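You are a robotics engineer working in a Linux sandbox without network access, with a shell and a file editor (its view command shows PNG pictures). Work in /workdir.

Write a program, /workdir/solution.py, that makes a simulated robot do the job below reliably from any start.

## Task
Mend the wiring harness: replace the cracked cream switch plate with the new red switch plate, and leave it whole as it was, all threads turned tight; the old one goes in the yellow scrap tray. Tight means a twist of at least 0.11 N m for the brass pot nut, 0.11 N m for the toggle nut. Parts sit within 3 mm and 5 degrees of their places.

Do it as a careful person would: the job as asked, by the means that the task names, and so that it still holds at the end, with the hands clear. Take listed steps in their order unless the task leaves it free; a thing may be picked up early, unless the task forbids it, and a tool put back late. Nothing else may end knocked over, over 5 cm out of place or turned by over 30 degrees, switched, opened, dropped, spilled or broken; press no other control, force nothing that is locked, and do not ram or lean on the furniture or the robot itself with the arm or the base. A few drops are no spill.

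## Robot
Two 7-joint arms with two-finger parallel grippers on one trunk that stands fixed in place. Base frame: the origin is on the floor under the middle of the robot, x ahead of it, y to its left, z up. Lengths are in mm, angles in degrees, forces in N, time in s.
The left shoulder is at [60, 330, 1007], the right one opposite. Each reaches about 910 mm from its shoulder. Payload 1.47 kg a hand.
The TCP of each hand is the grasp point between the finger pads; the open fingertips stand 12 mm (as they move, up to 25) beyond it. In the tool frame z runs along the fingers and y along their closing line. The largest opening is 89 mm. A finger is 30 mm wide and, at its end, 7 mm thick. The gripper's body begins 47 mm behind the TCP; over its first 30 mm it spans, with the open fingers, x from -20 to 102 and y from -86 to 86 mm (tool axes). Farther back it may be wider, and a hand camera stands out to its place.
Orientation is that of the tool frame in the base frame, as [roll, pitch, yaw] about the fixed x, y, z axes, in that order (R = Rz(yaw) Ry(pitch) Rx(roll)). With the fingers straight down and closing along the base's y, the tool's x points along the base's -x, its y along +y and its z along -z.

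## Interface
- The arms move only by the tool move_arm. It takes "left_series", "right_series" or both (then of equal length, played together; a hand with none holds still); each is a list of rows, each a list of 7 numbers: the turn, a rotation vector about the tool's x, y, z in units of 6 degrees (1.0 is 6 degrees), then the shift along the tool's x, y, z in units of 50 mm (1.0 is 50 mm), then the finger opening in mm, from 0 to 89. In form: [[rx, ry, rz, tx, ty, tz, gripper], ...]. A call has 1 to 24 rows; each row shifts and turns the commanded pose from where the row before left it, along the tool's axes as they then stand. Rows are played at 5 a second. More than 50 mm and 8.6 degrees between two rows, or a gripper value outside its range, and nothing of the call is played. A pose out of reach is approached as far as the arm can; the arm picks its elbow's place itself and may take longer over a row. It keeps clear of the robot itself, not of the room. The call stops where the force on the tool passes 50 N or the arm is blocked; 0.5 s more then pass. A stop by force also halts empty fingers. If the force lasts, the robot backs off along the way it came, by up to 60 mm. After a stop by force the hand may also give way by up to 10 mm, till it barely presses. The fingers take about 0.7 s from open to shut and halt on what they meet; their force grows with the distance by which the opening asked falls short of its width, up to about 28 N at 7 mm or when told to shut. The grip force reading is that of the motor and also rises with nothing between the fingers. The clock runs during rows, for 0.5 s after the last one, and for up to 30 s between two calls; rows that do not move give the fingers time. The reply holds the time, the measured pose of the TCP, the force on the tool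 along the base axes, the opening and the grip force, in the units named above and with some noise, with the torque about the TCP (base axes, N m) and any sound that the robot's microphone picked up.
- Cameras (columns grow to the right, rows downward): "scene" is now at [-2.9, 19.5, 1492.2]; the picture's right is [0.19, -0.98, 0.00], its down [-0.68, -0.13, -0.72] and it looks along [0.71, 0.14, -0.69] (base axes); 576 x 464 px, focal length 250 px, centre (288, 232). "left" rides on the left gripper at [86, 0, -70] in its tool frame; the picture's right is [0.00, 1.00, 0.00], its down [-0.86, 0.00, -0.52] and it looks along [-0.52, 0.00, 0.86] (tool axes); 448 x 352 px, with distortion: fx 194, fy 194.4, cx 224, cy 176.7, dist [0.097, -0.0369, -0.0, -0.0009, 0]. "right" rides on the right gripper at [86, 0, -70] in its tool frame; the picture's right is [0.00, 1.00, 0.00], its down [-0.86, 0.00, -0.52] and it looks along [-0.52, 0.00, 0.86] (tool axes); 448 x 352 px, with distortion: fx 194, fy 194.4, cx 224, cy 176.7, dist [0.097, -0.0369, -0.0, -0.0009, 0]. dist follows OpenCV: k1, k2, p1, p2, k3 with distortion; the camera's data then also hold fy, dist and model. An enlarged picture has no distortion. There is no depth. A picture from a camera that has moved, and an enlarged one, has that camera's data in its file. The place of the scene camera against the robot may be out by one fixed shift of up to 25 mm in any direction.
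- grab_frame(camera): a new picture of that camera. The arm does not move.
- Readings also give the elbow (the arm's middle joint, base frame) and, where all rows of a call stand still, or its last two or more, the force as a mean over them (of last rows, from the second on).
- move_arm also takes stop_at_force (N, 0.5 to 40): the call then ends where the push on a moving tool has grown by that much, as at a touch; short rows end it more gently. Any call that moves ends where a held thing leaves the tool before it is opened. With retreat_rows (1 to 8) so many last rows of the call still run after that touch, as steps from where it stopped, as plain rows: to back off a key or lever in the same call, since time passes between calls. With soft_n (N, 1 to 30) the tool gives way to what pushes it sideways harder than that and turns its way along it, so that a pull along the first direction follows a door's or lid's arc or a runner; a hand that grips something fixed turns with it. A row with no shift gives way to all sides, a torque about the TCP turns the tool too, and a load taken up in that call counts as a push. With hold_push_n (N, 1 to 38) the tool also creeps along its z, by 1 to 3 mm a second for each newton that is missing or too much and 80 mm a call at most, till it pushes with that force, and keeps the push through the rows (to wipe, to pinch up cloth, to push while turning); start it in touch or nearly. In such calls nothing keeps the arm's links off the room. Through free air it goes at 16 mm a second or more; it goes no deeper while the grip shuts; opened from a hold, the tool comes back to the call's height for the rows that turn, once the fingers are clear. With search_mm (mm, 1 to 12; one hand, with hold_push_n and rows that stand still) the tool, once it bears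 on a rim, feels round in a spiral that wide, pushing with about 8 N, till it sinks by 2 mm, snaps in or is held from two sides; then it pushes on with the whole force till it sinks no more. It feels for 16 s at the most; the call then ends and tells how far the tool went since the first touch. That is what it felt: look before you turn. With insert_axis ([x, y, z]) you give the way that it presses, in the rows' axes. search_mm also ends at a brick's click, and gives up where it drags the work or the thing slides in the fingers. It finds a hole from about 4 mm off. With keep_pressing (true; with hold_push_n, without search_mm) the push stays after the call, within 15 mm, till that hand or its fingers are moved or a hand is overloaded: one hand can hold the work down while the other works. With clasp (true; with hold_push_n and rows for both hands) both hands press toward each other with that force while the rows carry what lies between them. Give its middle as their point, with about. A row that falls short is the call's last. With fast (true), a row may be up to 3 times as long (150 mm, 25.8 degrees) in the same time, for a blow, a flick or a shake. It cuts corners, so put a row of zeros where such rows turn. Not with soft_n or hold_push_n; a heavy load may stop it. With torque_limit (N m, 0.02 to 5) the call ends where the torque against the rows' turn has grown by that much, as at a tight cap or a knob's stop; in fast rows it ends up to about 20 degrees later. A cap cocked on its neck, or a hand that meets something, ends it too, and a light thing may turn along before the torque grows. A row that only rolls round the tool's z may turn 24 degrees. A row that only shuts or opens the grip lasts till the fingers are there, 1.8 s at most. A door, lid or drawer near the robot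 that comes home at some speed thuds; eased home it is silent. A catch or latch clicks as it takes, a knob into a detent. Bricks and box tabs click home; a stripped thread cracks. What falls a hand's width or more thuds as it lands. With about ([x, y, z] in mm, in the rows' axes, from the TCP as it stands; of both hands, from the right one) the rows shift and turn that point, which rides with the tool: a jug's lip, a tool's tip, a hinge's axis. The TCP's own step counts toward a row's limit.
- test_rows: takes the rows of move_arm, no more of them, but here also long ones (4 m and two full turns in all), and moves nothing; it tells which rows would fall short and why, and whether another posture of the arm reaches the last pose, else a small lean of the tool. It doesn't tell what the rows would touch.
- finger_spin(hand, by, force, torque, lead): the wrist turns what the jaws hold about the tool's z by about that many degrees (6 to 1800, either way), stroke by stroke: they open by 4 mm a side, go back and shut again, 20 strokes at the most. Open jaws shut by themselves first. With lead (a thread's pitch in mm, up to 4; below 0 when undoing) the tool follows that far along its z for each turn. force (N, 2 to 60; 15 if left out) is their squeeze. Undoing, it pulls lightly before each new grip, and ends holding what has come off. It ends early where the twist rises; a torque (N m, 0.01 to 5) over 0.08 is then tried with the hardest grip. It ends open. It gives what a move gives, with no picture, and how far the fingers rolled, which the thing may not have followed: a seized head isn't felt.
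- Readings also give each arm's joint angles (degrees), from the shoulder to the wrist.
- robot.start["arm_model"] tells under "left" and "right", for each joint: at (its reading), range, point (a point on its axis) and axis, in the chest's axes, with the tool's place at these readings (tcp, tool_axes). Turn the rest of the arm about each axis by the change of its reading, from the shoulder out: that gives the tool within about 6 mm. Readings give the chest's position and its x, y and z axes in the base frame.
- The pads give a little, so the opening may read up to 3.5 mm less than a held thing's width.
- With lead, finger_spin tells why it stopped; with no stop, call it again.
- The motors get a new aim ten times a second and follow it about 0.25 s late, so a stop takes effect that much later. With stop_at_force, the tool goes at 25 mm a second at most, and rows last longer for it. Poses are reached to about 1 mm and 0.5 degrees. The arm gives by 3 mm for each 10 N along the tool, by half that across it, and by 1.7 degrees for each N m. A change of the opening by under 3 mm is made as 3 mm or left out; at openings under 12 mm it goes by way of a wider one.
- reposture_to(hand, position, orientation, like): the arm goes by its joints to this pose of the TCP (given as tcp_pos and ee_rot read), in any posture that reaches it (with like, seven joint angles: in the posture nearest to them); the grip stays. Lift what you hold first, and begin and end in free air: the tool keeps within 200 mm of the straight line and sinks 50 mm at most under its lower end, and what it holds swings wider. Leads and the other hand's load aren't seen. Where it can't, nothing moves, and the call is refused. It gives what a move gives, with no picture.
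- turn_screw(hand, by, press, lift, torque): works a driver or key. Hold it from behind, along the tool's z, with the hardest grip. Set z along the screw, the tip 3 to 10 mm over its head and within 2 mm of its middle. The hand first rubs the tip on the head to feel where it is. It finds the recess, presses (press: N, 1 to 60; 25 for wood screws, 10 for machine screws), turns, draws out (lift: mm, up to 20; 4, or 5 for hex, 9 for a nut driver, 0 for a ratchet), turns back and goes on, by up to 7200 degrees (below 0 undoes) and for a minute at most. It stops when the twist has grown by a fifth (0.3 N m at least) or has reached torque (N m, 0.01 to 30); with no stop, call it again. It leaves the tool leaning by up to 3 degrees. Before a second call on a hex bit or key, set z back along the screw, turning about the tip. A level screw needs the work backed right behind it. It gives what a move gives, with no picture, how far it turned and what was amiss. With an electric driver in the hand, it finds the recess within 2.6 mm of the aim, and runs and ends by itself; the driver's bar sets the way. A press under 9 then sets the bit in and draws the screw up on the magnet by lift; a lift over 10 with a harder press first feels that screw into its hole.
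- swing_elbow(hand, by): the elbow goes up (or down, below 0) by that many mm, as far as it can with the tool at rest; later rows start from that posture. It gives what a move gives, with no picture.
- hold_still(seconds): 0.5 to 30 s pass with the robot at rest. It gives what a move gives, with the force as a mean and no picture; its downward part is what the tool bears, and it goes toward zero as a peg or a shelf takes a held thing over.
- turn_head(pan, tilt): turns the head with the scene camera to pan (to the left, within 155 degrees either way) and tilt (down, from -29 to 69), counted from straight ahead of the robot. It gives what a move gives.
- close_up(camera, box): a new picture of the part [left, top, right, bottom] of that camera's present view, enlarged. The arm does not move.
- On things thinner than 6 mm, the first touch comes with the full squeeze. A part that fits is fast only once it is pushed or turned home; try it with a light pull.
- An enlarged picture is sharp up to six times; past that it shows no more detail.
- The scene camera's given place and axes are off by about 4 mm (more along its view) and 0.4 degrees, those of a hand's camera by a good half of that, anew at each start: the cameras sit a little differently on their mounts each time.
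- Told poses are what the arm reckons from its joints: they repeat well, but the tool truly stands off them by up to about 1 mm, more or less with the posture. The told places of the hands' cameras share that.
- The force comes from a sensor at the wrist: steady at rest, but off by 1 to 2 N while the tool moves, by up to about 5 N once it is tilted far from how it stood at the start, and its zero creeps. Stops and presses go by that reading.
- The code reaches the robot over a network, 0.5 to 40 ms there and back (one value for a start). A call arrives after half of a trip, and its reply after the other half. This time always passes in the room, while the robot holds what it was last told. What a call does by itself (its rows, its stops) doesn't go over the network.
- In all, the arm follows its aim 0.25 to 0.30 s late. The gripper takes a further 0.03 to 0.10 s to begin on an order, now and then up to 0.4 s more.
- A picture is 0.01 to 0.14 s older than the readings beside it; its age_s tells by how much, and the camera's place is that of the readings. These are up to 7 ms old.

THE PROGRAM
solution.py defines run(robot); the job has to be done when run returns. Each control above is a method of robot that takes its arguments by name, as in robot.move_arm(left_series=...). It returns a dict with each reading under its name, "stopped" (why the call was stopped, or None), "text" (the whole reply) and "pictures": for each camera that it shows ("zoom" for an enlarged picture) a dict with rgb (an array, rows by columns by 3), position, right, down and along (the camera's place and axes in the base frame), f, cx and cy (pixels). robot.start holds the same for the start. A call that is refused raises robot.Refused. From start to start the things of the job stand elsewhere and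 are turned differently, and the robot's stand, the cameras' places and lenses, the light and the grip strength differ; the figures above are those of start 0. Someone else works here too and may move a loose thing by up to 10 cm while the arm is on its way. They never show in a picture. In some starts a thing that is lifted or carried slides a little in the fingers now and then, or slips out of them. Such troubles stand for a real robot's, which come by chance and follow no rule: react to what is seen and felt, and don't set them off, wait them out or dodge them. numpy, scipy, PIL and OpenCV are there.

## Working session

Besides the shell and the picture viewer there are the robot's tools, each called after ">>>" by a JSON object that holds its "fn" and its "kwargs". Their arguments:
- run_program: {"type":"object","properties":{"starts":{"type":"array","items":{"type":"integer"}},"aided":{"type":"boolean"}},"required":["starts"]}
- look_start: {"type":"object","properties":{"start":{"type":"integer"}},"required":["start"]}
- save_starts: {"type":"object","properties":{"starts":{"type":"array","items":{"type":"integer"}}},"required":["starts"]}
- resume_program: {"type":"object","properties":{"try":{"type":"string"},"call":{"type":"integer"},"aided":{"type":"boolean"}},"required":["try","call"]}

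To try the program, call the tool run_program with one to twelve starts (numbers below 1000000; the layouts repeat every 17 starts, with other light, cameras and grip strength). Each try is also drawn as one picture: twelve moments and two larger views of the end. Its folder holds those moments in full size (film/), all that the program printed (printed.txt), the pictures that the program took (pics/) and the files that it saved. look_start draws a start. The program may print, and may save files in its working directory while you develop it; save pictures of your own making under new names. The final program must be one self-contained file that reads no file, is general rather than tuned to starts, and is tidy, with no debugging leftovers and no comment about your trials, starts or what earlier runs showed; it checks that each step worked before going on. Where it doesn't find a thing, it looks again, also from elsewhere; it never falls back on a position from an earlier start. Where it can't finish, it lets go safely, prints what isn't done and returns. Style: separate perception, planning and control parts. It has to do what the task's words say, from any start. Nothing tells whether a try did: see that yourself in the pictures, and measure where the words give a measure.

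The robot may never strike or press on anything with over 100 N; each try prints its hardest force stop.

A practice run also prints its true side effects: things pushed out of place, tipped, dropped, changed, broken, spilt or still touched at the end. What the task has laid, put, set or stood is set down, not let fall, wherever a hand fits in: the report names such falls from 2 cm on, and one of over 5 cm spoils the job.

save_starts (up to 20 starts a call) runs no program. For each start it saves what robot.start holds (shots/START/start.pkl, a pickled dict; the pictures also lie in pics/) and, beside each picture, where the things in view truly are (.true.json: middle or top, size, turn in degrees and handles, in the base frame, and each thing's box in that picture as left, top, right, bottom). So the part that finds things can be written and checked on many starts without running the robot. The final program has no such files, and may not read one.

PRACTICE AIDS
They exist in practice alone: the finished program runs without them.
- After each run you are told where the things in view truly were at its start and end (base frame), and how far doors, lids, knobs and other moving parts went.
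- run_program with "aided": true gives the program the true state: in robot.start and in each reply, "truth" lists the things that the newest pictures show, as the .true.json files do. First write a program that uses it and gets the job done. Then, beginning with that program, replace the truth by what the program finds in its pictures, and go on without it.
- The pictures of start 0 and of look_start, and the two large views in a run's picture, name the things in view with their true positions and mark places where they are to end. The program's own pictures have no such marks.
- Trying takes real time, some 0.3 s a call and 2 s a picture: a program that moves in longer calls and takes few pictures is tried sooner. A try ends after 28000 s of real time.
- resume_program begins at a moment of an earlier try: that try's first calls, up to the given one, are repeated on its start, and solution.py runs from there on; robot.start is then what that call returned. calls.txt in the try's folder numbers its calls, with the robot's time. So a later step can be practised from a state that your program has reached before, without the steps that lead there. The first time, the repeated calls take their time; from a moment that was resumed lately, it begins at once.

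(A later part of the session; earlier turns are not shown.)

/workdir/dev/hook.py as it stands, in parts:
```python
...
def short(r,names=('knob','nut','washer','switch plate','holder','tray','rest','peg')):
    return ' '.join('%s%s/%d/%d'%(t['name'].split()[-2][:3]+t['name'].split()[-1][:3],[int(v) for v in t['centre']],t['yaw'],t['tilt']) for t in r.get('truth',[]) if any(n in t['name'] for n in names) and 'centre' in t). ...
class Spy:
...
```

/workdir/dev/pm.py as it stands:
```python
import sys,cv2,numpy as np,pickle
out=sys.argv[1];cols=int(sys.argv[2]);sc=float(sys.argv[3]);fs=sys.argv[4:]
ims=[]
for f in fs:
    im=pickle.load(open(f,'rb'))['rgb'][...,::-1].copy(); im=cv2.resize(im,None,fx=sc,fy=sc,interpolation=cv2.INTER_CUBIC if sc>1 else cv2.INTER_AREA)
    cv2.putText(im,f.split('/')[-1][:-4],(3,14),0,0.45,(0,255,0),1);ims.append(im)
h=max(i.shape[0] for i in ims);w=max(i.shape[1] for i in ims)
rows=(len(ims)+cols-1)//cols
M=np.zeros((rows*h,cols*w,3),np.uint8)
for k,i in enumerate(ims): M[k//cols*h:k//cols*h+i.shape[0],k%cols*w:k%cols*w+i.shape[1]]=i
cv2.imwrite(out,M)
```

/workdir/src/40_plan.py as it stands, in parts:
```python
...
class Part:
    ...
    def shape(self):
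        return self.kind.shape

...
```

```bash
cd /workdir && sed -i "s/t\['yaw'\],t\['tilt'\]/t.get('yaw',0),t.get('tilt',0)/" dev/hook.py && grep -n "STEP\|PRINT" runs/023_start12/log.txt | head -60; grep -n "^359 \|^35[0-9] " runs/023_start12/log.txt | head -20
```

```text
4:STEP 2 find the things
29:STEP 16 take off a knob
59:STEP 34 take off a knob
92:STEP 54 take off a brass pot nut
183:STEP 118 take off a brass pot nut
275:STEP 180 take off a toggle nut
369:STEP 242 take off a washer
407:STEP 264 take off a washer
444:STEP 286 lay the old plate in the tray
501:STEP 323 fit the new plate
545:STEP 349 put back a washer
558:PRINT 359 put back a washer: the fingers do not get down round the washer
604:STEP 386 put back a washer
614:PRINT 393 put back a washer: the fingers do not get down round the washer
672:STEP 427 put back a brass pot nut
682:PRINT 434 put back a brass pot nut: the fingers do not get down round the brass pot nut
695:PRINT 444 put back a brass pot nut: the fingers do not get down round the brass pot nut
722:PRINT 461 put back a brass pot nut: it slipped out of the fingers
1545:PRINT 1199 put back a brass pot nut: the brass pot nut does not get tight
1661:PRINT 1304 brass pot nut: tight with 0.14 N m
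1664:STEP 1306 put back a brass pot nut
2460:PRINT 2027 put back a brass pot nut: the brass pot nut does not get tight
3021:PRINT 2550 brass pot nut: tight with 0.14 N m
3024:STEP 2552 put back a toggle nut
3593:PRINT 3064 toggle nut: tight with 0.15 N m
3596:STEP 3066 put back a knob
3659:STEP 3102 put back a knob
3669:PRINT 3109 put back a knob: the fingers do not get down round the knob
3681:PRINT 3118 put back a knob: the fingers do not get down round the knob
3694:PRINT 3128 put back a knob: the fingers do not get down round the knob
3762:STEP 3171 withdraw
3766:PRINT 3174 Done.
546:350 l4  t549 [540.8, -10.6, 1100.1] [-180.0, -0.1, -89.6] j7 -53.1 F [0.6, 0.1, 0.4] Tz 0.0 op 88.4 0.0
547:351 l13  t552 [279.5, 339.7, 1198.9] [180.0, 0.0, -90.0] j7 -79.4 F [0.6, -0.1, 0.4] Tz 0.0 op 88.4 0.0
548:352 r9  t555 [506.0, -298.2, 1006.0] [-179.5, 0.1, 90.1] j7 -85.9 F [-0.1, 0.0, -0.3] Tz -0.01 op 35.3 0.2
549:353 r reposture_to  t556 [507.2, -298.0, 1007.0] [179.9, 0.1, 90.1] j7 -85.8 F [-0.4, -0.6, -0.1] Tz -0.01 op 35.3 0.1
550:354 r11 {'stop_at_force': 5.0} t558 [507.3, -298.0, 952.0] [179.9, 0.1, 90.1] j7 -85.9 F [-0.2, -0.2, 0.1] Tz 0.0 op 35.3 0.1
551:355 pic right
553:356 r2  t560 [507.3, -298.0, 952.0] [179.9, 0.1, 90.1] j7 -85.9 F [-0.2, -0.2, 0.0] Tz -0.01 op 35.3 0.0
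554:357 r reposture_to  t560 [507.3, -298.0, 952.0] [179.9, 0.1, 90.1] j7 -85.9 F [-0.1, -0.3, 0.0] Tz -0.01 op 35.3 0.1
555:358 r10 {'stop_at_force': 3.0} t563 [507.1, -297.9, 925.4] [179.9, 0.1, 90.1] j7 -85.9 F [-0.1, -0.5, 0.1] Tz 0.0 op 35.3 0.1
556:359 r7 {'stop_at_force': 2.0} t564 [507.3, -297.8, 924.6] [179.9, 0.0, 90.1] j7 -85.9 F [-0.4, -0.1, 0.1] Tz -0.01 op 35.6 0.3
```

```bash
cd /workdir && sed -n 552,760p runs/023_start12/log.txt | cut -c1-200
```

```text
  SEE sight_part search [ 507.41 -298.14  897.59] yaw 0.0 [0. 0. 0.] q0.80
356 r2  t560 [507.3, -298.0, 952.0] [179.9, 0.1, 90.1] j7 -85.9 F [-0.2, -0.2, 0.0] Tz -0.01 op 35.3 0.0
357 r reposture_to  t560 [507.3, -298.0, 952.0] [179.9, 0.1, 90.1] j7 -85.9 F [-0.1, -0.3, 0.0] Tz -0.01 op 35.3 0.1
358 r10 {'stop_at_force': 3.0} t563 [507.1, -297.9, 925.4] [179.9, 0.1, 90.1] j7 -85.9 F [-0.1, -0.5, 0.1] Tz 0.0 op 35.3 0.1
359 r7 {'stop_at_force': 2.0} t564 [507.3, -297.8, 924.6] [179.9, 0.0, 90.1] j7 -85.9 F [-0.4, -0.1, 0.1] Tz -0.01 op 35.6 0.3
     >> stopped in row 4 (right hand): touch
PRINT 359 put back a washer: the fingers do not get down round the washer
360 r1  t565 [507.3, -297.8, 924.6] [179.9, 0.0, 90.1] j7 -85.9 F [-0.3, -0.3, 0.0] Tz -0.01 op 43.6 0.1
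361 r3  t566 [507.8, -297.8, 955.2] [179.8, 0.0, 90.1] j7 -85.9 F [-0.3, 0.1, -0.2] Tz -0.01 op 43.6 0.1
362 r3  t567 [507.1, -298.0, 1006.7] [179.9, 0.0, 90.1] j7 -85.9 F [-0.1, -0.3, -0.2] Tz -0.02 op 43.6 0.1
363 r1  t568 [507.0, -298.0, 1006.9] [179.9, 0.0, 90.1] j7 -85.9 F [-0.2, -0.5, -0.1] Tz -0.02 op 35.6 0.0
364 r11 {'stop_at_force': 5.0} t571 [507.5, -297.9, 952.3] [-180.0, 0.1, 90.1] j7 -85.9 F [-0.2, -0.4, 0.0] Tz -0.02 op 35.6 0.0
365 pic right
  SEE sight_part search [ 507.42 -298.06  897.73] yaw 0.0 [0. 0. 0.] q0.79
366 r2  t572 [507.4, -298.0, 952.3] [179.9, 0.0, 90.1] j7 -85.9 F [-0.3, -0.5, 0.3] Tz -0.01 op 35.6 0.0
367 r reposture_to  t573 [507.5, -297.9, 952.3] [179.9, 0.0, 90.1] j7 -85.9 F [-0.2, -0.6, -0.1] Tz -0.01 op 35.6 0.0
368 r10 {'stop_at_force': 3.0} t575 [507.5, -297.8, 925.8] [-180.0, 0.0, 90.1] j7 -85.9 F [-0.2, -0.5, -0.2] Tz -0.01 op 35.6 0.1
369 r7 {'stop_at_force': 2.0} t576 [507.9, -297.9, 924.5] [-180.0, 0.0, 90.1] j7 -85.9 F [-0.4, -0.4, 0.4] Tz -0.01 op 35.6 0.0
     >> stopped in row 4 (right hand): touch
370 r1  t577 [508.0, -298.0, 925.6] [179.9, 0.0, 90.1] j7 -85.9 F [-0.1, -0.4, -0.2] Tz -0.01 op 35.6 0.0
371 r1  t578 [508.0, -298.0, 925.6] [179.9, 0.1, 90.1] j7 -85.9 F [-0.3, -0.4, -0.2] Tz 0.0 op 26.1 28.1
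     TRUTH drewas[508,-296,905]/-89/6
372 r6 {'stop_at_force': 8.0} t580 [507.6, -298.3, 937.4] [179.9, 0.0, 90.1] j7 -85.9 F [-0.4, -0.2, -0.3] Tz 0.0 op 26.1 28.1
     TRUTH drewas[508,-296,917]/-89/6
373 r4 {'stop_at_force': 8.0} t581 [507.4, -298.0, 955.4] [179.9, 0.0, 90.1] j7 -85.9 F [-0.1, -0.3, 0.0] Tz -0.02 op 26.1 28.1
     TRUTH drewas[508,-296,934]/-89/6
374 r3  t582 [507.2, -298.2, 985.6] [179.9, 0.1, 90.1] j7 -85.9 F [-0.3, -0.8, -0.4] Tz 0.0 op 26.1 28.3
     TRUTH drewas[507,-296,965]/-89/6
375 r2  t583 [506.9, -298.0, 1006.8] [-180.0, 0.1, 90.1] j7 -85.9 F [-0.4, -0.5, -0.2] Tz -0.01 op 26.1 27.8
     TRUTH drewas[507,-296,986]/-89/6
376 r7  t585 [541.1, -72.2, 1007.2] [179.9, 0.0, 90.1] j7 -60.1 F [-0.2, -0.4, 0.2] Tz -0.02 op 26.1 28.0
     TRUTH drewas[541,-70,986]/-89/6
377 pic right
  SEE look held_pose [ 2.5  -0.28 21.5 ] yaw -180.0 [-0.8   1.53 -0.  ] q0.69
  SEE sight_post search [541.64 -11.11 944.04] yaw 90.2 [0. 0. 0.] q0.84
378 r2  t586 [541.6, -67.2, 1007.1] [179.2, 1.3, 90.0] j7 -58.5 F [-0.5, -0.6, 0.1] Tz -0.02 op 26.1 28.4
     TRUTH drewas[542,-65,986]/-89/5
379 r reposture_to  t587 [541.6, -67.3, 1007.1] [179.2, 1.3, 90.0] j7 -58.5 F [-0.6, -0.7, 0.0] Tz 0.0 op 26.1 27.5
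     TRUTH drewas[542,-66,986]/-89/5
380 r10 {'stop_at_force': 3.0} t590 [542.1, -67.0, 977.3] [179.2, 1.3, 90.0] j7 -58.2 F [-0.4, 0.1, -0.2] Tz -0.01 op 26.1 27.9
     TRUTH drewas[542,-65,956]/-89/5
381 r14 {'stop_at_force': 2.0} t591 [542.2, -66.9, 977.2] [179.2, 1.3, 90.0] j7 -58.2 F [-0.3, -0.5, 0.5] Tz -0.01 op 26.1 28.3
     >> stopped in row 3 (right hand): touch
382 r3 {'hold_push_n': 4.0, 'search_mm': 3.0} t596 [541.0, -65.9, 969.9] [179.5, 1.4, 90.1] j7 -58.0 F [-0.3, -0.5, 0.8] Tz -0.01 op 26.1 28.1
     >> the right tool went since the first touch: [-1.2, 1.0, -6.9]
     >> stopped in row 3 (right hand): it sank and bears again, or is held from two sides
     TRUTH drewas[541,-64,949]/-89/6
383 r reposture_to  t596 [541.0, -65.9, 969.9] [179.5, 1.4, 90.1] j7 -58.0 F [-0.1, -1.0, 0.6] Tz 0.0 op 26.1 27.9
384 r1  t597 [540.9, -65.9, 969.9] [179.0, 1.4, 90.1] j7 -57.8 F [0.3, -0.5, -0.1] Tz -0.01 op 34.6 0.1
     TRUTH drewas[541,-64,946]/-88/0
385 r3  t598 [540.3, -66.0, 1001.1] [178.9, 1.3, 90.1] j7 -58.2 F [-0.1, 0.0, -0.1] Tz -0.02 op 34.6 0.1
386 r2  t599 [540.6, -66.2, 1006.4] [179.0, 1.4, 90.1] j7 -58.2 F [0.1, -0.5, 0.0] Tz 0.0 op 34.6 0.0
STEP 386 put back a washer
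387 r9  t602 [696.7, -328.1, 1007.5] [180.0, -0.1, 90.2] j7 -89.3 F [0.0, -0.2, 0.1] Tz -0.01 op 34.6 0.1
388 r11 {'stop_at_force': 5.0} t605 [696.5, -328.2, 952.0] [180.0, 0.0, 90.3] j7 -89.2 F [-0.8, -0.1, 0.2] Tz -0.01 op 34.6 0.1
389 pic right
  SEE sight_part search [ 696.46 -328.06  897.59] yaw 0.0 [0. 0. 0.] q0.79
390 r2  t606 [696.5, -328.2, 952.3] [180.0, 0.0, 90.3] j7 -89.2 F [-0.5, -0.2, -0.1] Tz -0.03 op 34.6 0.0
391 r reposture_to  t607 [696.5, -328.3, 952.2] [180.0, 0.0, 90.3] j7 -89.2 F [-0.5, -0.3, -0.3] Tz -0.02 op 34.6 0.1
392 r10 {'stop_at_force': 3.0} t609 [696.7, -328.0, 925.3] [180.0, 0.0, 90.3] j7 -89.1 F [-0.2, -0.4, 0.2] Tz -0.02 op 34.6 0.1
393 r7 {'stop_at_force': 2.0} t610 [696.8, -328.0, 924.8] [180.0, 0.0, 90.2] j7 -89.1 F [0.2, -0.6, 0.5] Tz -0.01 op 34.6 0.1
     >> stopped in row 4 (right hand): touch
PRINT 393 put back a washer: the fingers do not get down round the washer
394 r1  t611 [696.8, -328.0, 924.6] [180.0, 0.0, 90.3] j7 -89.1 F [0.3, -0.3, 0.0] Tz -0.01 op 42.9 0.1
395 r3  t612 [695.8, -328.0, 954.8] [180.0, 0.0, 90.3] j7 -89.1 F [-0.5, -0.6, -0.1] Tz -0.01 op 42.9 0.0
396 r3  t614 [696.1, -328.1, 1007.0] [180.0, 0.0, 90.3] j7 -89.2 F [-0.4, -0.6, 0.0] Tz -0.01 op 42.9 0.1
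397 r1  t615 [696.2, -328.2, 1006.9] [180.0, 0.0, 90.0] j7 -88.9 F [-0.4, -0.4, -0.1] Tz -0.01 op 35.6 0.0
398 r11 {'stop_at_force': 5.0} t617 [695.9, -328.1, 951.2] [180.0, 0.0, 90.0] j7 -88.8 F [-0.2, -0.3, 0.0] Tz -0.01 op 35.6 0.1
     TRUTH drewas[693,-269,902]/-73/0
399 pic right
  SEE sight_part search [ 693.46 -326.06  897.59] yaw 0.0 [0. 0. 0.] q0.05
400 r3  t619 [696.7, -328.6, 982.0] [180.0, 0.0, 90.0] j7 -88.8 F [-0.2, -0.5, 0.1] Tz -0.01 op 35.6 0.0
401 r2  t620 [696.1, -327.6, 1006.6] [180.0, 0.0, 90.0] j7 -88.8 F [-0.3, -0.6, 0.1] Tz -0.01 op 35.6 0.0
402 r3  t621 [696.4, -383.2, 1031.1] [180.0, 0.0, 90.1] j7 -94.1 F [-0.2, -0.4, 0.1] Tz -0.02 op 88.4 0.0
403 pic right
     TRUTH potnut[644,-332,902]/-68/0
  SEE find_part search [ 693.97 -269.37  897.46] yaw 0.0 [0. 0. 0.] q0.98
404 r4  t623 [694.1, -268.6, 1006.4] [179.9, 0.0, 89.8] j7 -82.9 F [-0.2, -0.3, 0.0] Tz -0.01 op 36.3 0.1
405 r11 {'stop_at_force': 5.0} t625 [694.0, -269.5, 951.3] [-180.0, 0.0, 89.8] j7 -82.7 F [-0.5, -0.8, 0.5] Tz 0.0 op 36.3 0.1
406 pic right
  SEE sight_part search [ 694.14 -271.62  898.  ] yaw 0.0 [0. 0. 0.] q0.78
407 r2  t626 [694.3, -271.5, 951.7] [179.9, 0.0, 89.8] j7 -82.9 F [-0.3, -0.6, -0.1] Tz -0.01 op 36.3 0.2
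408 r reposture_to  t627 [694.3, -271.4, 952.6] [179.9, 0.0, 89.8] j7 -82.9 F [-0.2, -0.6, 0.0] Tz 0.0 op 36.3 0.0
409 r9 {'stop_at_force': 3.0} t630 [694.8, -271.2, 925.7] [179.9, 0.0, 89.8] j7 -82.8 F [-0.1, -0.5, 0.4] Tz 0.0 op 36.3 0.1
410 r7 {'stop_at_force': 2.0} t631 [694.2, -271.1, 924.4] [-180.0, 0.0, 89.8] j7 -82.8 F [-0.5, -0.6, 0.8] Tz 0.0 op 36.3 0.2
     >> stopped in row 4 (right hand): touch
411 r1  t632 [694.2, -271.2, 925.6] [179.9, 0.0, 89.8] j7 -82.8 F [-0.1, -0.6, 0.0] Tz 0.0 op 36.3 0.0
412 r1  t632 [694.2, -271.2, 925.6] [179.9, 0.0, 89.8] j7 -82.7 F [-0.2, -0.5, 0.3] Tz -0.01 op 25.1 28.3
     TRUTH drewas[694,-269,904]/-76/4
413 r6 {'stop_at_force': 8.0} t634 [693.9, -271.4, 937.4] [179.9, 0.0, 89.8] j7 -82.8 F [-0.1, -0.4, 0.0] Tz -0.01 op 25.1 28.3
     TRUTH drewas[694,-269,916]/-76/4
414 r4 {'stop_at_force': 8.0} t636 [693.9, -271.5, 955.1] [179.9, 0.0, 89.8] j7 -82.8 F [-0.6, -0.2, 0.1] Tz -0.01 op 25.1 28.0
     TRUTH drewas[694,-269,933]/-76/4
415 r3  t637 [693.7, -271.5, 984.7] [-180.0, 0.0, 89.8] j7 -82.9 F [0.2, -0.4, -1.0] Tz 0.0 op 25.1 28.0
     TRUTH drewas[694,-269,963]/-76/4
416 r2  t638 [694.0, -271.6, 1007.5] [179.9, 0.0, 89.8] j7 -83.0 F [-0.4, -0.6, 0.0] Tz -0.01 op 25.1 28.0
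     TRUTH drewas[694,-269,986]/-76/4
417 r9  t640 [541.6, -21.1, 1007.3] [-179.9, 0.0, 90.1] j7 -54.4 F [-0.2, -0.5, 0.0] Tz -0.01 op 25.1 27.3
     TRUTH drewas[542,-18,985]/-76/4
418 pic right
  SEE look held_pose [ 0.49 -0.   25.42] yaw -180.0 [-0.1 -0.   0. ] q0.78
  SEE sight_post search [541.7  -10.9  944.04] yaw 90.2 [0. 0. 0.] q0.82
419 r2  t641 [542.0, -11.6, 1007.1] [-179.9, 0.0, 90.1] j7 -53.4 F [-0.2, -0.9, 0.1] Tz 0.0 op 25.1 27.8
     TRUTH drewas[542,-9,985]/-76/4
420 r reposture_to  t642 [542.0, -11.6, 1007.2] [-179.9, 0.0, 90.1] j7 -53.4 F [-0.4, -0.9, 0.1] Tz 0.0 op 25.1 27.7
421 r9 {'stop_at_force': 3.0} t644 [541.7, -11.5, 980.9] [180.0, 0.0, 90.1] j7 -53.2 F [-0.4, -0.3, -0.1] Tz 0.0 op 25.1 28.2
     TRUTH drewas[542,-9,959]/-76/4
422 r14 {'stop_at_force': 2.0} t646 [541.8, -11.4, 977.9] [-179.9, 0.0, 90.1] j7 -53.2 F [-0.5, -0.5, 0.1] Tz -0.01 op 25.1 27.7
     >> stopped in row 5 (right hand): touch
     TRUTH drewas[542,-9,956]/-76/4
423 r3 {'hold_push_n': 4.0, 'search_mm': 3.0} t650 [540.7, -12.4, 969.6] [179.9, 0.3, 90.1] j7 -53.0 F [0.0, -1.2, 0.8] Tz -0.01 op 25.1 27.7
     >> the right tool went since the first touch: [-0.9, -1.0, -8.1]
     >> stopped in row 3 (right hand): it sank and bears again, or is held from two sides
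     TRUTH drewas[541,-10,948]/-76/4
424 r reposture_to  t650 [540.7, -12.4, 969.6] [179.9, 0.3, 90.1] j7 -53.0 F [0.2, -0.8, 0.4] Tz -0.01 op 25.1 27.6
     TRUTH drewas[541,-64,947]/-88/0
425 r1  t651 [540.7, -12.4, 969.6] [179.9, 0.0, 90.1] j7 -53.1 F [-0.1, -0.4, 0.4] Tz -0.01 op 34.3 0.1
     TRUTH drewas[541,-10,946]/-75/0 drewas[541,-64,946]/-88/0
426 r3  t653 [540.7, -12.9, 1000.1] [179.9, 0.0, 90.1] j7 -53.3 F [0.3, -0.7, 0.0] Tz -0.01 op 34.3 0.1
427 r2  t654 [540.7, -11.8, 1007.2] [179.9, 0.0, 90.1] j7 -53.3 F [-0.1, -0.8, 0.0] Tz 0.0 op 34.3 0.0
STEP 427 put back a brass pot nut
428 r10  t656 [644.7, -334.9, 1007.1] [-179.9, 0.0, 89.9] j7 -89.6 F [0.0, -0.7, 0.1] Tz 0.0 op 26.4 0.0
429 r11 {'stop_at_force': 5.0} t659 [644.8, -334.9, 953.4] [-179.9, 0.0, 89.9] j7 -89.4 F [-0.5, -0.5, 0.2] Tz -0.01 op 26.4 0.1
430 pic right
  SEE sight_part search [ 645.3  -334.44  897.8 ] yaw 0.0 [0. 0. 0.] q0.87
431 r2  t660 [644.9, -334.9, 953.7] [-180.0, 0.0, 89.9] j7 -89.4 F [-0.6, -0.5, 0.1] Tz -0.01 op 26.4 0.1
432 r reposture_to  t661 [644.8, -334.6, 952.5] [-179.9, 0.0, 89.9] j7 -89.4 F [-0.2, -0.7, 0.3] Tz -0.01 op 26.4 0.1
433 r9 {'stop_at_force': 3.0} t663 [645.4, -334.8, 926.2] [-179.9, 0.0, 89.9] j7 -89.3 F [0.2, -1.0, 0.0] Tz 0.0 op 26.4 0.1
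434 r7 {'stop_at_force': 2.0} t664 [645.5, -334.7, 925.2] [-179.9, 0.0, 89.9] j7 -89.3 F [-0.2, -0.5, 0.4] Tz -0.01 op 26.4 0.1
     >> stopped in row 3 (right hand): touch
PRINT 434 put back a brass pot nut: the fingers do not get down round the brass pot nut
435 r1  t665 [645.5, -334.7, 925.1] [-179.9, 0.0, 89.9] j7 -89.3 F [0.0, -0.7, 0.2] Tz -0.01 op 34.3 0.0
436 r3  t666 [645.2, -334.7, 955.3] [-180.0, 0.0, 89.9] j7 -89.4 F [-0.2, -0.5, 0.0] Tz -0.01 op 34.3 0.2
437 r3  t667 [645.2, -334.8, 1007.1] [-180.0, 0.0, 89.9] j7 -89.4 F [-0.4, -0.5, 0.0] Tz 0.0 op 34.3 0.0
438 r1  t668 [645.3, -334.8, 1007.0] [-180.0, 0.0, 89.9] j7 -89.4 F [-0.2, -0.5, 0.0] Tz 0.0 op 26.4 0.0
439 r11 {'stop_at_force': 5.0} t671 [645.7, -335.1, 953.1] [-180.0, 0.0, 89.9] j7 -89.3 F [-0.1, -0.4, 0.5] Tz 0.0 op 26.4 0.1
440 pic right
  SEE sight_part search [ 645.15 -334.69  897.53] yaw 0.0 [0. 0. 0.] q0.87
441 r2  t672 [645.7, -335.0, 953.5] [-180.0, 0.0, 89.9] j7 -89.3 F [-0.1, -0.6, 0.6] Tz -0.01 op 26.4 0.1
442 r reposture_to  t673 [645.7, -335.0, 953.4] [-180.0, 0.0, 89.9] j7 -89.3 F [-0.2, -0.6, 0.6] Tz 0.0 op 26.4 0.0
443 r9 {'stop_at_force': 3.0} t675 [645.1, -335.2, 925.2] [-179.9, 0.0, 89.9] j7 -89.2 F [-0.4, -0.5, 0.2] Tz -0.01 op 26.4 0.1
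444 r7 {'stop_at_force': 2.0} t677 [645.3, -335.1, 925.2] [-180.0, 0.0, 89.9] j7 -89.2 F [-0.3, -0.7, 0.3] Tz 0.01 op 26.4 0.1
     >> stopped in row 4 (right hand): touch
PRINT 444 put back a brass pot nut: the fingers do not get down round the brass pot nut
445 r1  t678 [645.2, -335.1, 925.1] [-180.0, 0.0, 89.9] j7 -89.2 F [0.4, -0.5, -0.1] Tz 0.0 op 34.3 0.1
446 r3  t679 [644.9, -334.6, 955.6] [-180.0, 0.0, 89.9] j7 -89.3 F [-0.3, -0.3, -0.1] Tz 0.0 op 34.3 0.0
447 r3  t680 [645.0, -334.5, 1006.7] [-180.0, 0.0, 90.0] j7 -89.3 F [-0.6, -0.6, 0.3] Tz 0.0 op 34.3 0.1
448 r1  t681 [645.0, -334.6, 1006.7] [-180.0, 0.0, 89.9] j7 -89.3 F [-0.5, -0.5, 0.2] Tz 0.0 op 27.1 0.1
449 r11 {'stop_at_force': 5.0} t684 [645.2, -334.6, 951.4] [-179.9, 0.0, 89.9] j7 -89.2 F [0.0, -0.3, 0.1] Tz -0.01 op 27.1 0.0
450 pic right
  SEE sight_part search [ 645.22 -334.41  897.88] yaw 0.0 [0. 0. 0.] q0.88
451 r2  t684 [645.3, -334.7, 951.8] [-180.0, 0.0, 90.0] j7 -89.2 F [-0.2, -0.6, 0.2] Tz 0.0 op 27.1 0.1
452 r reposture_to  t685 [645.3, -334.7, 951.8] [-180.0, 0.0, 90.0] j7 -89.2 F [-0.3, -0.1, 0.1] Tz -0.01 op 27.1 0.0
453 r9 {'stop_at_force': 3.0} t688 [645.5, -334.7, 926.6] [-179.9, 0.0, 90.0] j7 -89.1 F [-0.4, -0.4, 0.2] Tz 0.0 op 27.1 0.1
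454 r7 {'stop_at_force': 2.0} t689 [645.7, -334.7, 925.1] [-179.9, 0.0, 90.0] j7 -89.1 F [-1.3, -0.3, 0.5] Tz -0.01 op 27.1 0.0
     >> stopped in row 4 (right hand): touch
455 r1  t690 [645.5, -334.7, 926.1] [-180.0, 0.0, 90.0] j7 -89.1 F [-0.5, -0.3, 0.3] Tz 0.0 op 27.1 0.0
456 r1  t690 [645.4, -334.7, 926.1] [-180.0, 0.0, 90.0] j7 -89.1 F [-0.5, -0.2, 0.2] Tz 0.0 op 15.5 27.9
     TRUTH potnut[646,-332,903]/-68/1
457 r6 {'stop_at_force': 8.0} t692 [645.0, -335.1, 938.6] [-180.0, 0.0, 90.0] j7 -89.1 F [-0.1, -0.1, -0.2] Tz 0.0 op 15.5 27.5
     TRUTH potnut[645,-332,915]/-68/1
458 r4 {'stop_at_force': 8.0} t694 [645.2, -333.9, 956.3] [-180.0, 0.0, 90.0] j7 -89.1 F [-0.6, -0.6, -0.6] Tz -0.01 op 15.5 27.5
     TRUTH potnut[645,-332,933]/-68/1
459 r3  t695 [645.2, -334.4, 986.6] [-180.0, 0.0, 90.0] j7 -89.2 F [-0.5, -0.5, -0.1] Tz -0.01 op 15.5 28.0
     TRUTH potnut[645,-332,964]/-68/1
460 r2  t696 [645.0, -334.4, 1006.8] [-180.0, 0.0, 90.0] j7 -89.2 F [0.0, 0.0, -0.1] Tz -0.01 op 15.5 28.0
     TRUTH potnut[645,-332,984]/-68/1
461 r8  t697 [597.1, -212.8, 1006.9] [180.0, 0.1, 89.8] j7 -75.8 F [-0.3, -0.4, -0.2] Tz 0.0 op 0.0 20.2
     >> stopped in row 4 (right hand): the held thing left the tool
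     TRUTH potnut[622,-272,902]/-67/0
PRINT 461 put back a brass pot nut: it slipped out of the fingers
462 r1  t698 [596.9, -212.6, 1007.4] [180.0, 0.0, 90.0] j7 -75.9 F [-0.2, -0.3, 0.1] Tz -0.01 op 7.9 0.0
463 r2  t699 [596.9, -213.1, 1036.9] [179.9, 0.0, 90.0] j7 -76.0 F [-0.3, -0.2, -0.1] Tz 0.0 op 26.7 0.1
464 pic right
  SEE sight_part search [ 608.36 -213.05  981.  ] yaw 0.0 [0. 0. 0.] q0.16
465 r3  t700 [597.1, -267.7, 1032.2] [179.8, 0.2, 90.0] j7 -82.1 F [-0.4, 0.1, 0.3] Tz 0.0 op 88.8 0.1
466 pic right
  SEE find_part search [ 622.95 -271.73  901.21] yaw 0.0 [0. 0. 0.] q0.96
467 r2  t702 [623.0, -271.4, 1007.7] [179.8, 0.2, 90.0] j7 -82.5 F [0.2, -0.2, 0.0] Tz -0.01 op 26.7 0.1
468 r11 {'stop_at_force': 5.0} t704 [623.0, -272.0, 957.0] [179.9, 0.2, 90.0] j7 -82.3 F [-0.2, -0.3, 0.0] Tz 0.0 op 26.7 0.0
469 pic right
  SEE sight_part search [ 623.14 -274.21  897.93] yaw 0.0 [0. 0. 0.] q0.88
470 r2  t705 [622.9, -273.9, 956.7] [179.8, 0.2, 90.0] j7 -82.5 F [0.0, -0.4, 0.2] Tz 0.0 op 26.7 0.0
471 r reposture_to  t706 [622.9, -273.8, 956.7] [179.8, 0.2, 90.0] j7 -82.5 F [-0.2, -0.6, 0.0] Tz 0.0 op 26.7 0.1
472 r10 {'stop_at_force': 3.0} t709 [623.0, -274.1, 926.2] [179.9, 0.2, 90.0] j7 -82.4 F [-0.2, 0.1, 0.1] Tz 0.0 op 26.7 0.1
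473 r7 {'stop_at_force': 2.0} t710 [623.2, -274.0, 925.1] [179.9, 0.1, 90.0] j7 -82.4 F [-0.6, -0.3, 1.1] Tz 0.01 op 26.7 0.4
     >> stopped in row 4 (right hand): touch
474 r1  t711 [622.9, -274.1, 926.3] [179.8, 0.2, 90.0] j7 -82.4 F [0.0, -0.2, 0.5] Tz 0.0 op 26.7 0.0
475 r1  t712 [622.9, -274.1, 926.3] [179.8, 0.2, 90.0] j7 -82.4 F [-0.2, -0.2, 0.6] Tz 0.0 op 15.5 28.0
     TRUTH potnut[623,-272,903]/-67/2
476 r6 {'stop_at_force': 8.0} t713 [622.7, -274.2, 937.9] [179.8, 0.2, 90.0] j7 -82.4 F [-0.3, -0.2, -0.1] Tz -0.01 op 15.5 27.9
     TRUTH potnut[623,-272,915]/-67/2
477 r4 {'stop_at_force': 8.0} t715 [623.2, -274.1, 956.8] [179.8, 0.2, 90.0] j7 -82.6 F [-0.3, -0.5, -0.3] Tz 0.0 op 15.5 27.7
     TRUTH potnut[623,-272,934]/-67/2
478 r3  t716 [622.8, -274.3, 985.4] [179.9, 0.2, 90.0] j7 -82.7 F [-0.2, -0.3, 0.2] Tz -0.01 op 15.5 27.9
     TRUTH potnut[623,-272,962]/-67/2
479 r2  t717 [623.0, -274.2, 1007.1] [179.8, 0.2, 90.0] j7 -82.8 F [-0.4, -0.1, -0.2] Tz -0.02 op 15.5 27.7
     TRUTH potnut[623,-272,984]/-67/2
480 r7  t719 [541.6, -75.1, 1007.5] [179.8, 0.2, 90.0] j7 -59.3 F [0.4, -0.1, 0.3] Tz 0.0 op 15.5 27.9
     TRUTH potnut[542,-73,984]/-67/2
481 pic right
  SEE look held_pose [ 1.08 -0.49 26.03] yaw -180.0 [-0.2  0.2  0. ] q0.85
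  SEE sight_post search [541.42 -10.76 944.04] yaw 90.2 [0. 0. 0.] q0.89
482 r2  t720 [541.8, -65.5, 1007.1] [179.8, 0.2, 90.0] j7 -58.3 F [-0.3, -0.3, 0.2] Tz -0.01 op 15.5 28.2
     TRUTH potnut[542,-63,984]/-67/2
483 r reposture_to  t721 [541.8, -65.7, 1007.2] [179.8, 0.2, 90.0] j7 -58.3 F [-0.4, -0.3, 0.2] Tz -0.01 op 15.5 28.1
     TRUTH potnut[542,-64,984]/-67/2
484 r9 {'stop_at_force': 3.0} t723 [541.8, -66.0, 981.1] [179.9, 0.2, 90.0] j7 -58.1 F [-0.3, -0.2, -0.1] Tz 0.0 op 15.5 27.8
     TRUTH potnut[542,-64,958]/-67/2
```

```bash
cd /workdir && for s in 4 6 9 12; do echo == $s; grep -n "SEE" runs/023_start$s/log.txt | head -16 | cut -c1-150; grep -m3 TRUTH runs/023_start$s/log.txt | cut -c1-600; done; sed -n 10,30p runs/023_start12/log.txt | cut -c1-200
```

```text
== 4
9:  SEE find search [513.12 -58.   945.08] yaw 90.8 [0. 0. 0.] q0.78
10:  SEE find search [556.33 135.7  906.94] yaw 13.6 [0. 0. 0.] q0.79
11:  SEE find search [614.96 -75.63 918.71] yaw 102.4 [ 0.  0. -0.] q0.90
15:  SEE view_holder find_oblong [506.79 -62.44 941.19] yaw 90.0 [ 0.  0. -0.] q0.25
17:  SEE view_holder find_oblong [486.9  -61.4  941.55] yaw 90.0 [ 0.  0. -0.] q0.96
21:  SEE view_holder find_oblong [492.87 -57.72 941.69] yaw 90.0 [ 0.  0. -0.] q0.97
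25:  SEE view_holder find_oblong [486.85 -61.32 941.44] yaw 90.0 [0. 0. 0.] q0.95
33:  SEE sight_post search [490.04 -58.42 944.04] yaw 90.0 [0. 0. 0.] q0.62
59:  SEE sight_part search [ 491.7  -376.42  899.83] yaw 0.0 [0. 0. 0.] q0.65
66:  SEE sight_post search [490.16 -58.56 944.04] yaw 90.0 [0. 0. 0.] q0.60
92:  SEE sight_part search [ 542.06 -379.65  896.15] yaw 0.0 [0. 0. 0.] q0.53
100:  SEE sight_part search [ 542.22 -380.26  895.37] yaw 0.0 [0. 0. 0.] q0.54
105:  SEE find_part search [ 542.58 -376.42  904.09] yaw 0.0 [0. 0. 0.] q0.83
109:  SEE sight_part search [ 542.6  -375.06  901.2 ] yaw 0.0 [0. 0. 0.] q0.59
114:  SEE find_part search [ 546.1  -443.68  904.04] yaw 0.0 [0. 0. 0.] q0.17
117:  SEE find_part search [ 528.35 -259.37  901.67] yaw 0.0 [0. 0. 0.] q0.65
     TRUTH domkno[490,-114,964]/-90/0 domkno[490,-60,964]/-90/0 drewas[490,-114,946]/-90/0 drewas[490,-60,946]/-90/0 harhol[490,-60,935]/-90/0 pegboa[552,-238,910]/-90/0 plares[616,-69,907]/-78/0 scrtra[536,127,912]/-77/0 swipla[490,-60,943]/-90/0 swipla[590,-75,916]/-78/0 tognut[490,-4,947]/-90/0
     TRUTH potnut[490,-114,951]/-90/0 potnut[490,-60,951]/-90/0
     TRUTH potnut[490,-114,951]/-90/0
== 6
9:  SEE find search [641.79 -63.15 945.15] yaw 90.1 [ 0.  0. -0.] q0.84
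10:  SEE find search [698.84 117.76 904.44] yaw -0.3 [ 0.  0. -0.] q0.89
11:  SEE find search [746.91 -72.07 917.67] yaw 98.1 [ 0.  0. -0.] q0.87
16:  SEE view_holder find_oblong [640.11 -60.01 945.82] yaw 90.4 [ 0.  0. -0.] q0.96
19:  SEE view_holder find_oblong [638.97 -60.77 946.01] yaw 90.4 [ 0.  0. -0.] q0.98
23:  SEE view_holder find_oblong [640.34 -59.64 946.12] yaw 90.4 [0. 0. 0.] q0.95
32:  SEE sight_post search [639.07 -60.16 944.34] yaw 90.4 [0. 0. 0.] q0.67
58:  SEE sight_part search [ 646.57 -376.56  897.21] yaw 0.0 [0. 0. 0.] q0.51
66:  SEE sight_part search [ 646.79 -376.89  896.87] yaw 0.0 [0. 0. 0.] q0.54
71:  SEE find_part search [ 646.3  -374.54  904.84] yaw 0.0 [0. 0. 0.] q0.84
75:  SEE sight_part search [ 646.71 -372.6   901.73] yaw 0.0 [0. 0. 0.] q0.61
98:  SEE sight_part search [ 646.22 -378.81  897.65] yaw 0.0 [0. 0. 0.] q0.56
106:  SEE sight_part search [ 646.24 -377.74  898.46] yaw 0.0 [0. 0. 0.] q0.58
111:  SEE find_part search [ 645.99 -376.94  904.74] yaw 0.0 [0. 0. 0.] q0.84
115:  SEE sight_part search [ 646.24 -376.16  900.48] yaw 0.0 [0. 0. 0.] q0.67
140:  SEE sight_part search [ 646.43 -376.86  898.4 ] yaw 0.0 [0. 0. 0.] q0.57
     TRUTH domkno[640,-114,964]/-90/0 domkno[640,-60,964]/-90/0 drewas[640,-114,946]/-90/0 drewas[640,-60,946]/-90/0 swipla[640,-60,943]/-90/0 swipla[744,-71,916]/-83/0 tognut[640,-4,947]/-90/0
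     TRUTH harhol[640,-60,935]/-90/0 pegboa[702,-238,910]/-90/0 plares[770,-68,907]/-83/0 scrtra[702,116,912]/-90/0
     TRUTH potnut[640,-114,951]/-90/0 potnut[640,-60,951]/-90/0
== 9
9:  SEE find search [652.79 -11.42 944.19] yaw 89.4 [0. 0. 0.] q0.84
10:  SEE find search [694.6  174.72 902.47] yaw 6.4 [0. 0. 0.] q0.91
11:  SEE find search [733.65  -7.75 920.59] yaw 86.2 [ 0.  0. -0.] q0.72
16:  SEE view_holder find_oblong [639.67  -9.56 944.59] yaw 90.0 [ 0.  0. -0.] q0.95
19:  SEE view_holder find_oblong [640.56 -11.92 944.56] yaw 90.0 [ 0.  0. -0.] q0.97
23:  SEE view_holder find_oblong [639.65 -10.04 943.86] yaw 90.0 [ 0.  0. -0.] q0.95
31:  SEE sight_post search [640.04  -9.38 943.84] yaw 90.0 [ 0.  0. -0.] q0.72
57:  SEE sight_part search [ 642.32 -323.5   895.96] yaw 0.0 [0. 0. 0.] q0.62
64:  SEE sight_post search [640.07  -9.77 943.84] yaw 90.0 [ 0.  0. -0.] q0.68
89:  SEE sight_part search [ 694.38 -322.32  896.37] yaw 0.0 [0. 0. 0.] q0.63
96:  SEE sight_post search [640.21 -10.56 943.84] yaw 90.0 [ 0.  0. -0.] q0.75
189:  SEE sight_part search [ 642.66 -376.29  897.98] yaw 0.0 [0. 0. 0.] q0.89
196:  SEE sight_post search [640.3  -10.87 943.84] yaw 90.0 [ 0.  0. -0.] q0.73
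281:  SEE sight_part search [ 694.29 -376.2   898.31] yaw 0.0 [0. 0. 0.] q0.88
289:  SEE view_holder find_oblong [640.78  -9.55 945.46] yaw 90.0 [ 0.  0. -0.] q0.96
292:  SEE view_holder find_oblong [638.72  -9.6  944.92] yaw 90.1 [0. 0. 0.] q0.97
     TRUTH domkno[640,-10,964]/-90/0 domkno[640,-64,964]/-90/0 drewas[640,-10,946]/-90/0 drewas[640,-64,946]/-90/0 harhol[640,-10,935]/-90/0 pegboa[702,-188,910]/-90/0 scrtra[683,174,912]/-84/0 swipla[640,-10,943]/-90/0 swipla[726,-8,916]/-94/0 tognut[640,46,947]/-90/0
     TRUTH plares[752,-9,907]/-94/0
     TRUTH potnut[640,-10,951]/-90/0 potnut[640,-64,951]/-90/0
== 12
9:  SEE find search [566.47  -8.13 944.07] yaw 91.8 [ 0.  0. -0.] q0.79
10:  SEE find search [646.09 161.63 907.84] yaw -2.3 [ 0.  0. -0.] q0.74
11:  SEE find search [680.04 -20.48 918.27] yaw 103.2 [0. 0. 0.] q0.88
15:  SEE view_holder find_oblong [555.31 -11.53 943.94] yaw -88.8 [0. 0. 0.] q0.23
17:  SEE view_holder find_oblong [542.98 -10.93 943.18] yaw 90.1 [0. 0. 0.] q0.96
20:  SEE view_holder find_oblong [539.05 -10.96 942.88] yaw 90.1 [ 0.  0. -0.] q0.97
24:  SEE view_holder find_oblong [542.86 -11.05 943.24] yaw 90.1 [ 0.  0. -0.] q0.96
32:  SEE sight_post search [540.88  -9.66 944.04] yaw 90.1 [ 0.  0. -0.] q0.68
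58:  SEE sight_part search [ 540.58 -334.4   898.46] yaw 0.0 [0. 0. 0.] q0.69
65:  SEE sight_post search [540.67  -9.69 944.04] yaw 90.1 [ 0.  0. -0.] q0.66
91:  SEE sight_part search [ 594.34 -333.41  898.43] yaw 0.0 [0. 0. 0.] q0.63
98:  SEE sight_post search [540.59 -10.82 944.04] yaw 90.1 [ 0.  0. -0.] q0.62
182:  SEE sight_part search [ 644.98 -334.42  898.03] yaw 0.0 [0. 0. 0.] q0.89
189:  SEE sight_post search [541.15 -10.52 944.04] yaw 90.1 [ 0.  0. -0.] q0.60
274:  SEE sight_part search [ 567.38 -380.16  897.99] yaw 0.0 [0. 0. 0.] q0.87
280:  SEE sight_post search [541.17 -10.63 944.04] yaw 90.1 [ 0.  0. -0.] q0.94
     TRUTH domkno[540,-10,964]/-90/0 domkno[540,-64,964]/-90/0 drewas[540,-10,946]/-90/0 drewas[540,-64,946]/-90/0 harhol[540,-10,935]/-90/0 pegboa[602,-188,910]/-90/0 plares[677,-12,907]/-77/0 scrtra[624,157,912]/-91/0 swipla[540,-10,943]/-90/0 swipla[652,-17,916]/-77/0 tognut[540,46,947]/-90/0
     TRUTH potnut[540,-10,951]/-90/0 potnut[540,-64,951]/-90/0
     TRUTH potnut[540,-64,951]/-90/0
  SEE find search [646.09 161.63 907.84] yaw -2.3 [ 0.  0. -0.] q0.74
  SEE find search [680.04 -20.48 918.27] yaw 103.2 [0. 0. 0.] q0.88
7 r13  t12 [566.6, -7.7, 1029.0] [-179.8, 0.0, 91.7] j7 -60.5 F [-0.2, 0.0, 0.2] Tz 0.0 op 88.8 0.0
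8 pic right
     TRUTH potnut[540,-10,951]/-90/0 potnut[540,-64,951]/-90/0
  SEE view_holder find_oblong [555.31 -11.53 943.94] yaw -88.8 [0. 0. 0.] q0.23
9 pic right
  SEE view_holder find_oblong [542.98 -10.93 943.18] yaw 90.1 [0. 0. 0.] q0.96
10 r24  t18 [542.9, -11.3, 1028.7] [-179.8, 0.1, -89.8] j7 115.5 F [0.0, 0.0, -0.1] Tz -0.01 op 88.8 0.0
11 pic right
  SEE view_holder find_oblong [539.05 -10.96 942.88] yaw 90.1 [ 0.  0. -0.] q0.97
12 r24  t24 [543.2, -10.4, 1029.1] [-180.0, -0.1, 90.2] j7 -58.5 F [0.5, 0.1, -0.2] Tz 0.0 op 88.8 0.0
13 pic right
     TRUTH potnut[540,-64,951]/-90/0
  SEE view_holder find_oblong [542.86 -11.05 943.24] yaw 90.1 [ 0.  0. -0.] q0.96
14 r2  t25 [540.7, -10.7, 1010.3] [-180.0, 0.0, 90.1] j7 -58.3 F [0.3, -0.1, -0.3] Tz 0.0 op 0.0 22.5
15 r24 {'stop_at_force': 2.0} t29 [541.2, -11.0, 997.3] [-179.9, 0.0, 90.1] j7 -58.3 F [0.3, -0.5, 0.5] Tz 0.0 op 0.0 22.8
     >> stopped in row 15 (right hand): touch
16 r1  t29 [540.8, -10.9, 1006.6] [-180.0, 0.0, 90.1] j7 -58.2 F [-0.3, 0.2, -0.1] Tz -0.01 op 0.0 22.9
STEP 16 take off a knob
17 r3  t31 [541.6, -75.3, 1007.1] [-180.0, -0.1, 90.1] j7 -63.7 F [0.2, 0.2, 0.2] Tz 0.0 op 28.7 0.1
```

```bash
cd /workdir && cat > dev/vm.py <<'E'
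import sys,cv2,numpy as np
out=sys.argv[1];cols=int(sys.argv[2]);sc=float(sys.argv[3]);fs=sys.argv[4:]
ims=[cv2.resize(cv2.imread(f),None,fx=sc,fy=sc,interpolation=cv2.INTER_CUBIC if sc>1 else cv2.INTER_AREA) for f in fs]
h=max(i.shape[0] for i in ims);w=max(i.shape[1] for i in ims)
M=np.zeros(((len(ims)+cols-1)//cols*h,cols*w,3),np.uint8)
for k,i in enumerate(ims): M[k//cols*h:k//cols*h+i.shape[0],k%cols*w:k%cols*w+i.shape[1]]=i
cv2.imwrite(out,M)
E
ls runs/023_start6/*.jpg runs/023_start4/*.jpg | tr '\n' ' '; grep -B3 "SEE sight_part\|SEE find_part" runs/023_start6/log.txt | grep "pic" | head -5
```

```text
runs/023_start4/v0006.jpg runs/023_start4/v0008.jpg runs/023_start4/v0009.jpg runs/023_start4/v0012.jpg runs/023_start4/v0014.jpg runs/023_start4/v0019.jpg runs/023_start4/v0035.jpg runs/023_start4/v0039.jpg runs/023_start4/v0055.jpg runs/023_start4/v0061.jpg runs/023_start4/v0065.jpg runs/023_start4/v0068.jpg runs/023_start4/v0072.jpg runs/023_start4/v0074.jpg runs/023_start4/v0077.jpg runs/023_start4/v0081.jpg runs/023_start4/v0083.jpg runs/023_start4/v0085.jpg runs/023_start4/v0087.jpg runs/023_start4/v0090.jpg runs/023_start6/v0006.jpg runs/023_start6/v0008.jpg runs/023_start6/v0010.jpg runs/023_start6/v0012.jpg runs/023_start6/v0018.jpg runs/023_start6/v0034.jpg runs/023_start6/v0040.jpg runs/023_start6/v0044.jpg runs/023_start6/v0047.jpg runs/023_start6/v0062.jpg runs/023_start6/v0068.jpg runs/023_start6/v0072.jpg runs/023_start6/v0075.jpg runs/023_start6/v0090.jpg runs/023_start6/v0096.jpg runs/023_start6/v0111.jpg runs/023_start6/v0117.jpg runs/023_start6/v0121.jpg runs/023_start6/v0124.jpg runs/023_start6/v0140.jpg 34 pic right
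40 pic right
44 pic right
47 pic right
62 pic right
```

```bash
cd /workdir && R=runs/023_start; python3 dev/vm.py /tmp/m.png 4 1 ${R}6/v0018.jpg ${R}6/v0034.jpg ${R}6/v0044.jpg ${R}6/v0047.jpg ${R}4/v0019.jpg ${R}4/v0055.jpg ${R}4/v0065.jpg ${R}4/v0074.jpg; python3 dev/pm.py /tmp/n.png 4 1 ${R}6/p0018.pkl ${R}6/p0034.pkl ${R}4/p0019.pkl ${R}4/p0055.pkl
```

```text
(no output)
```

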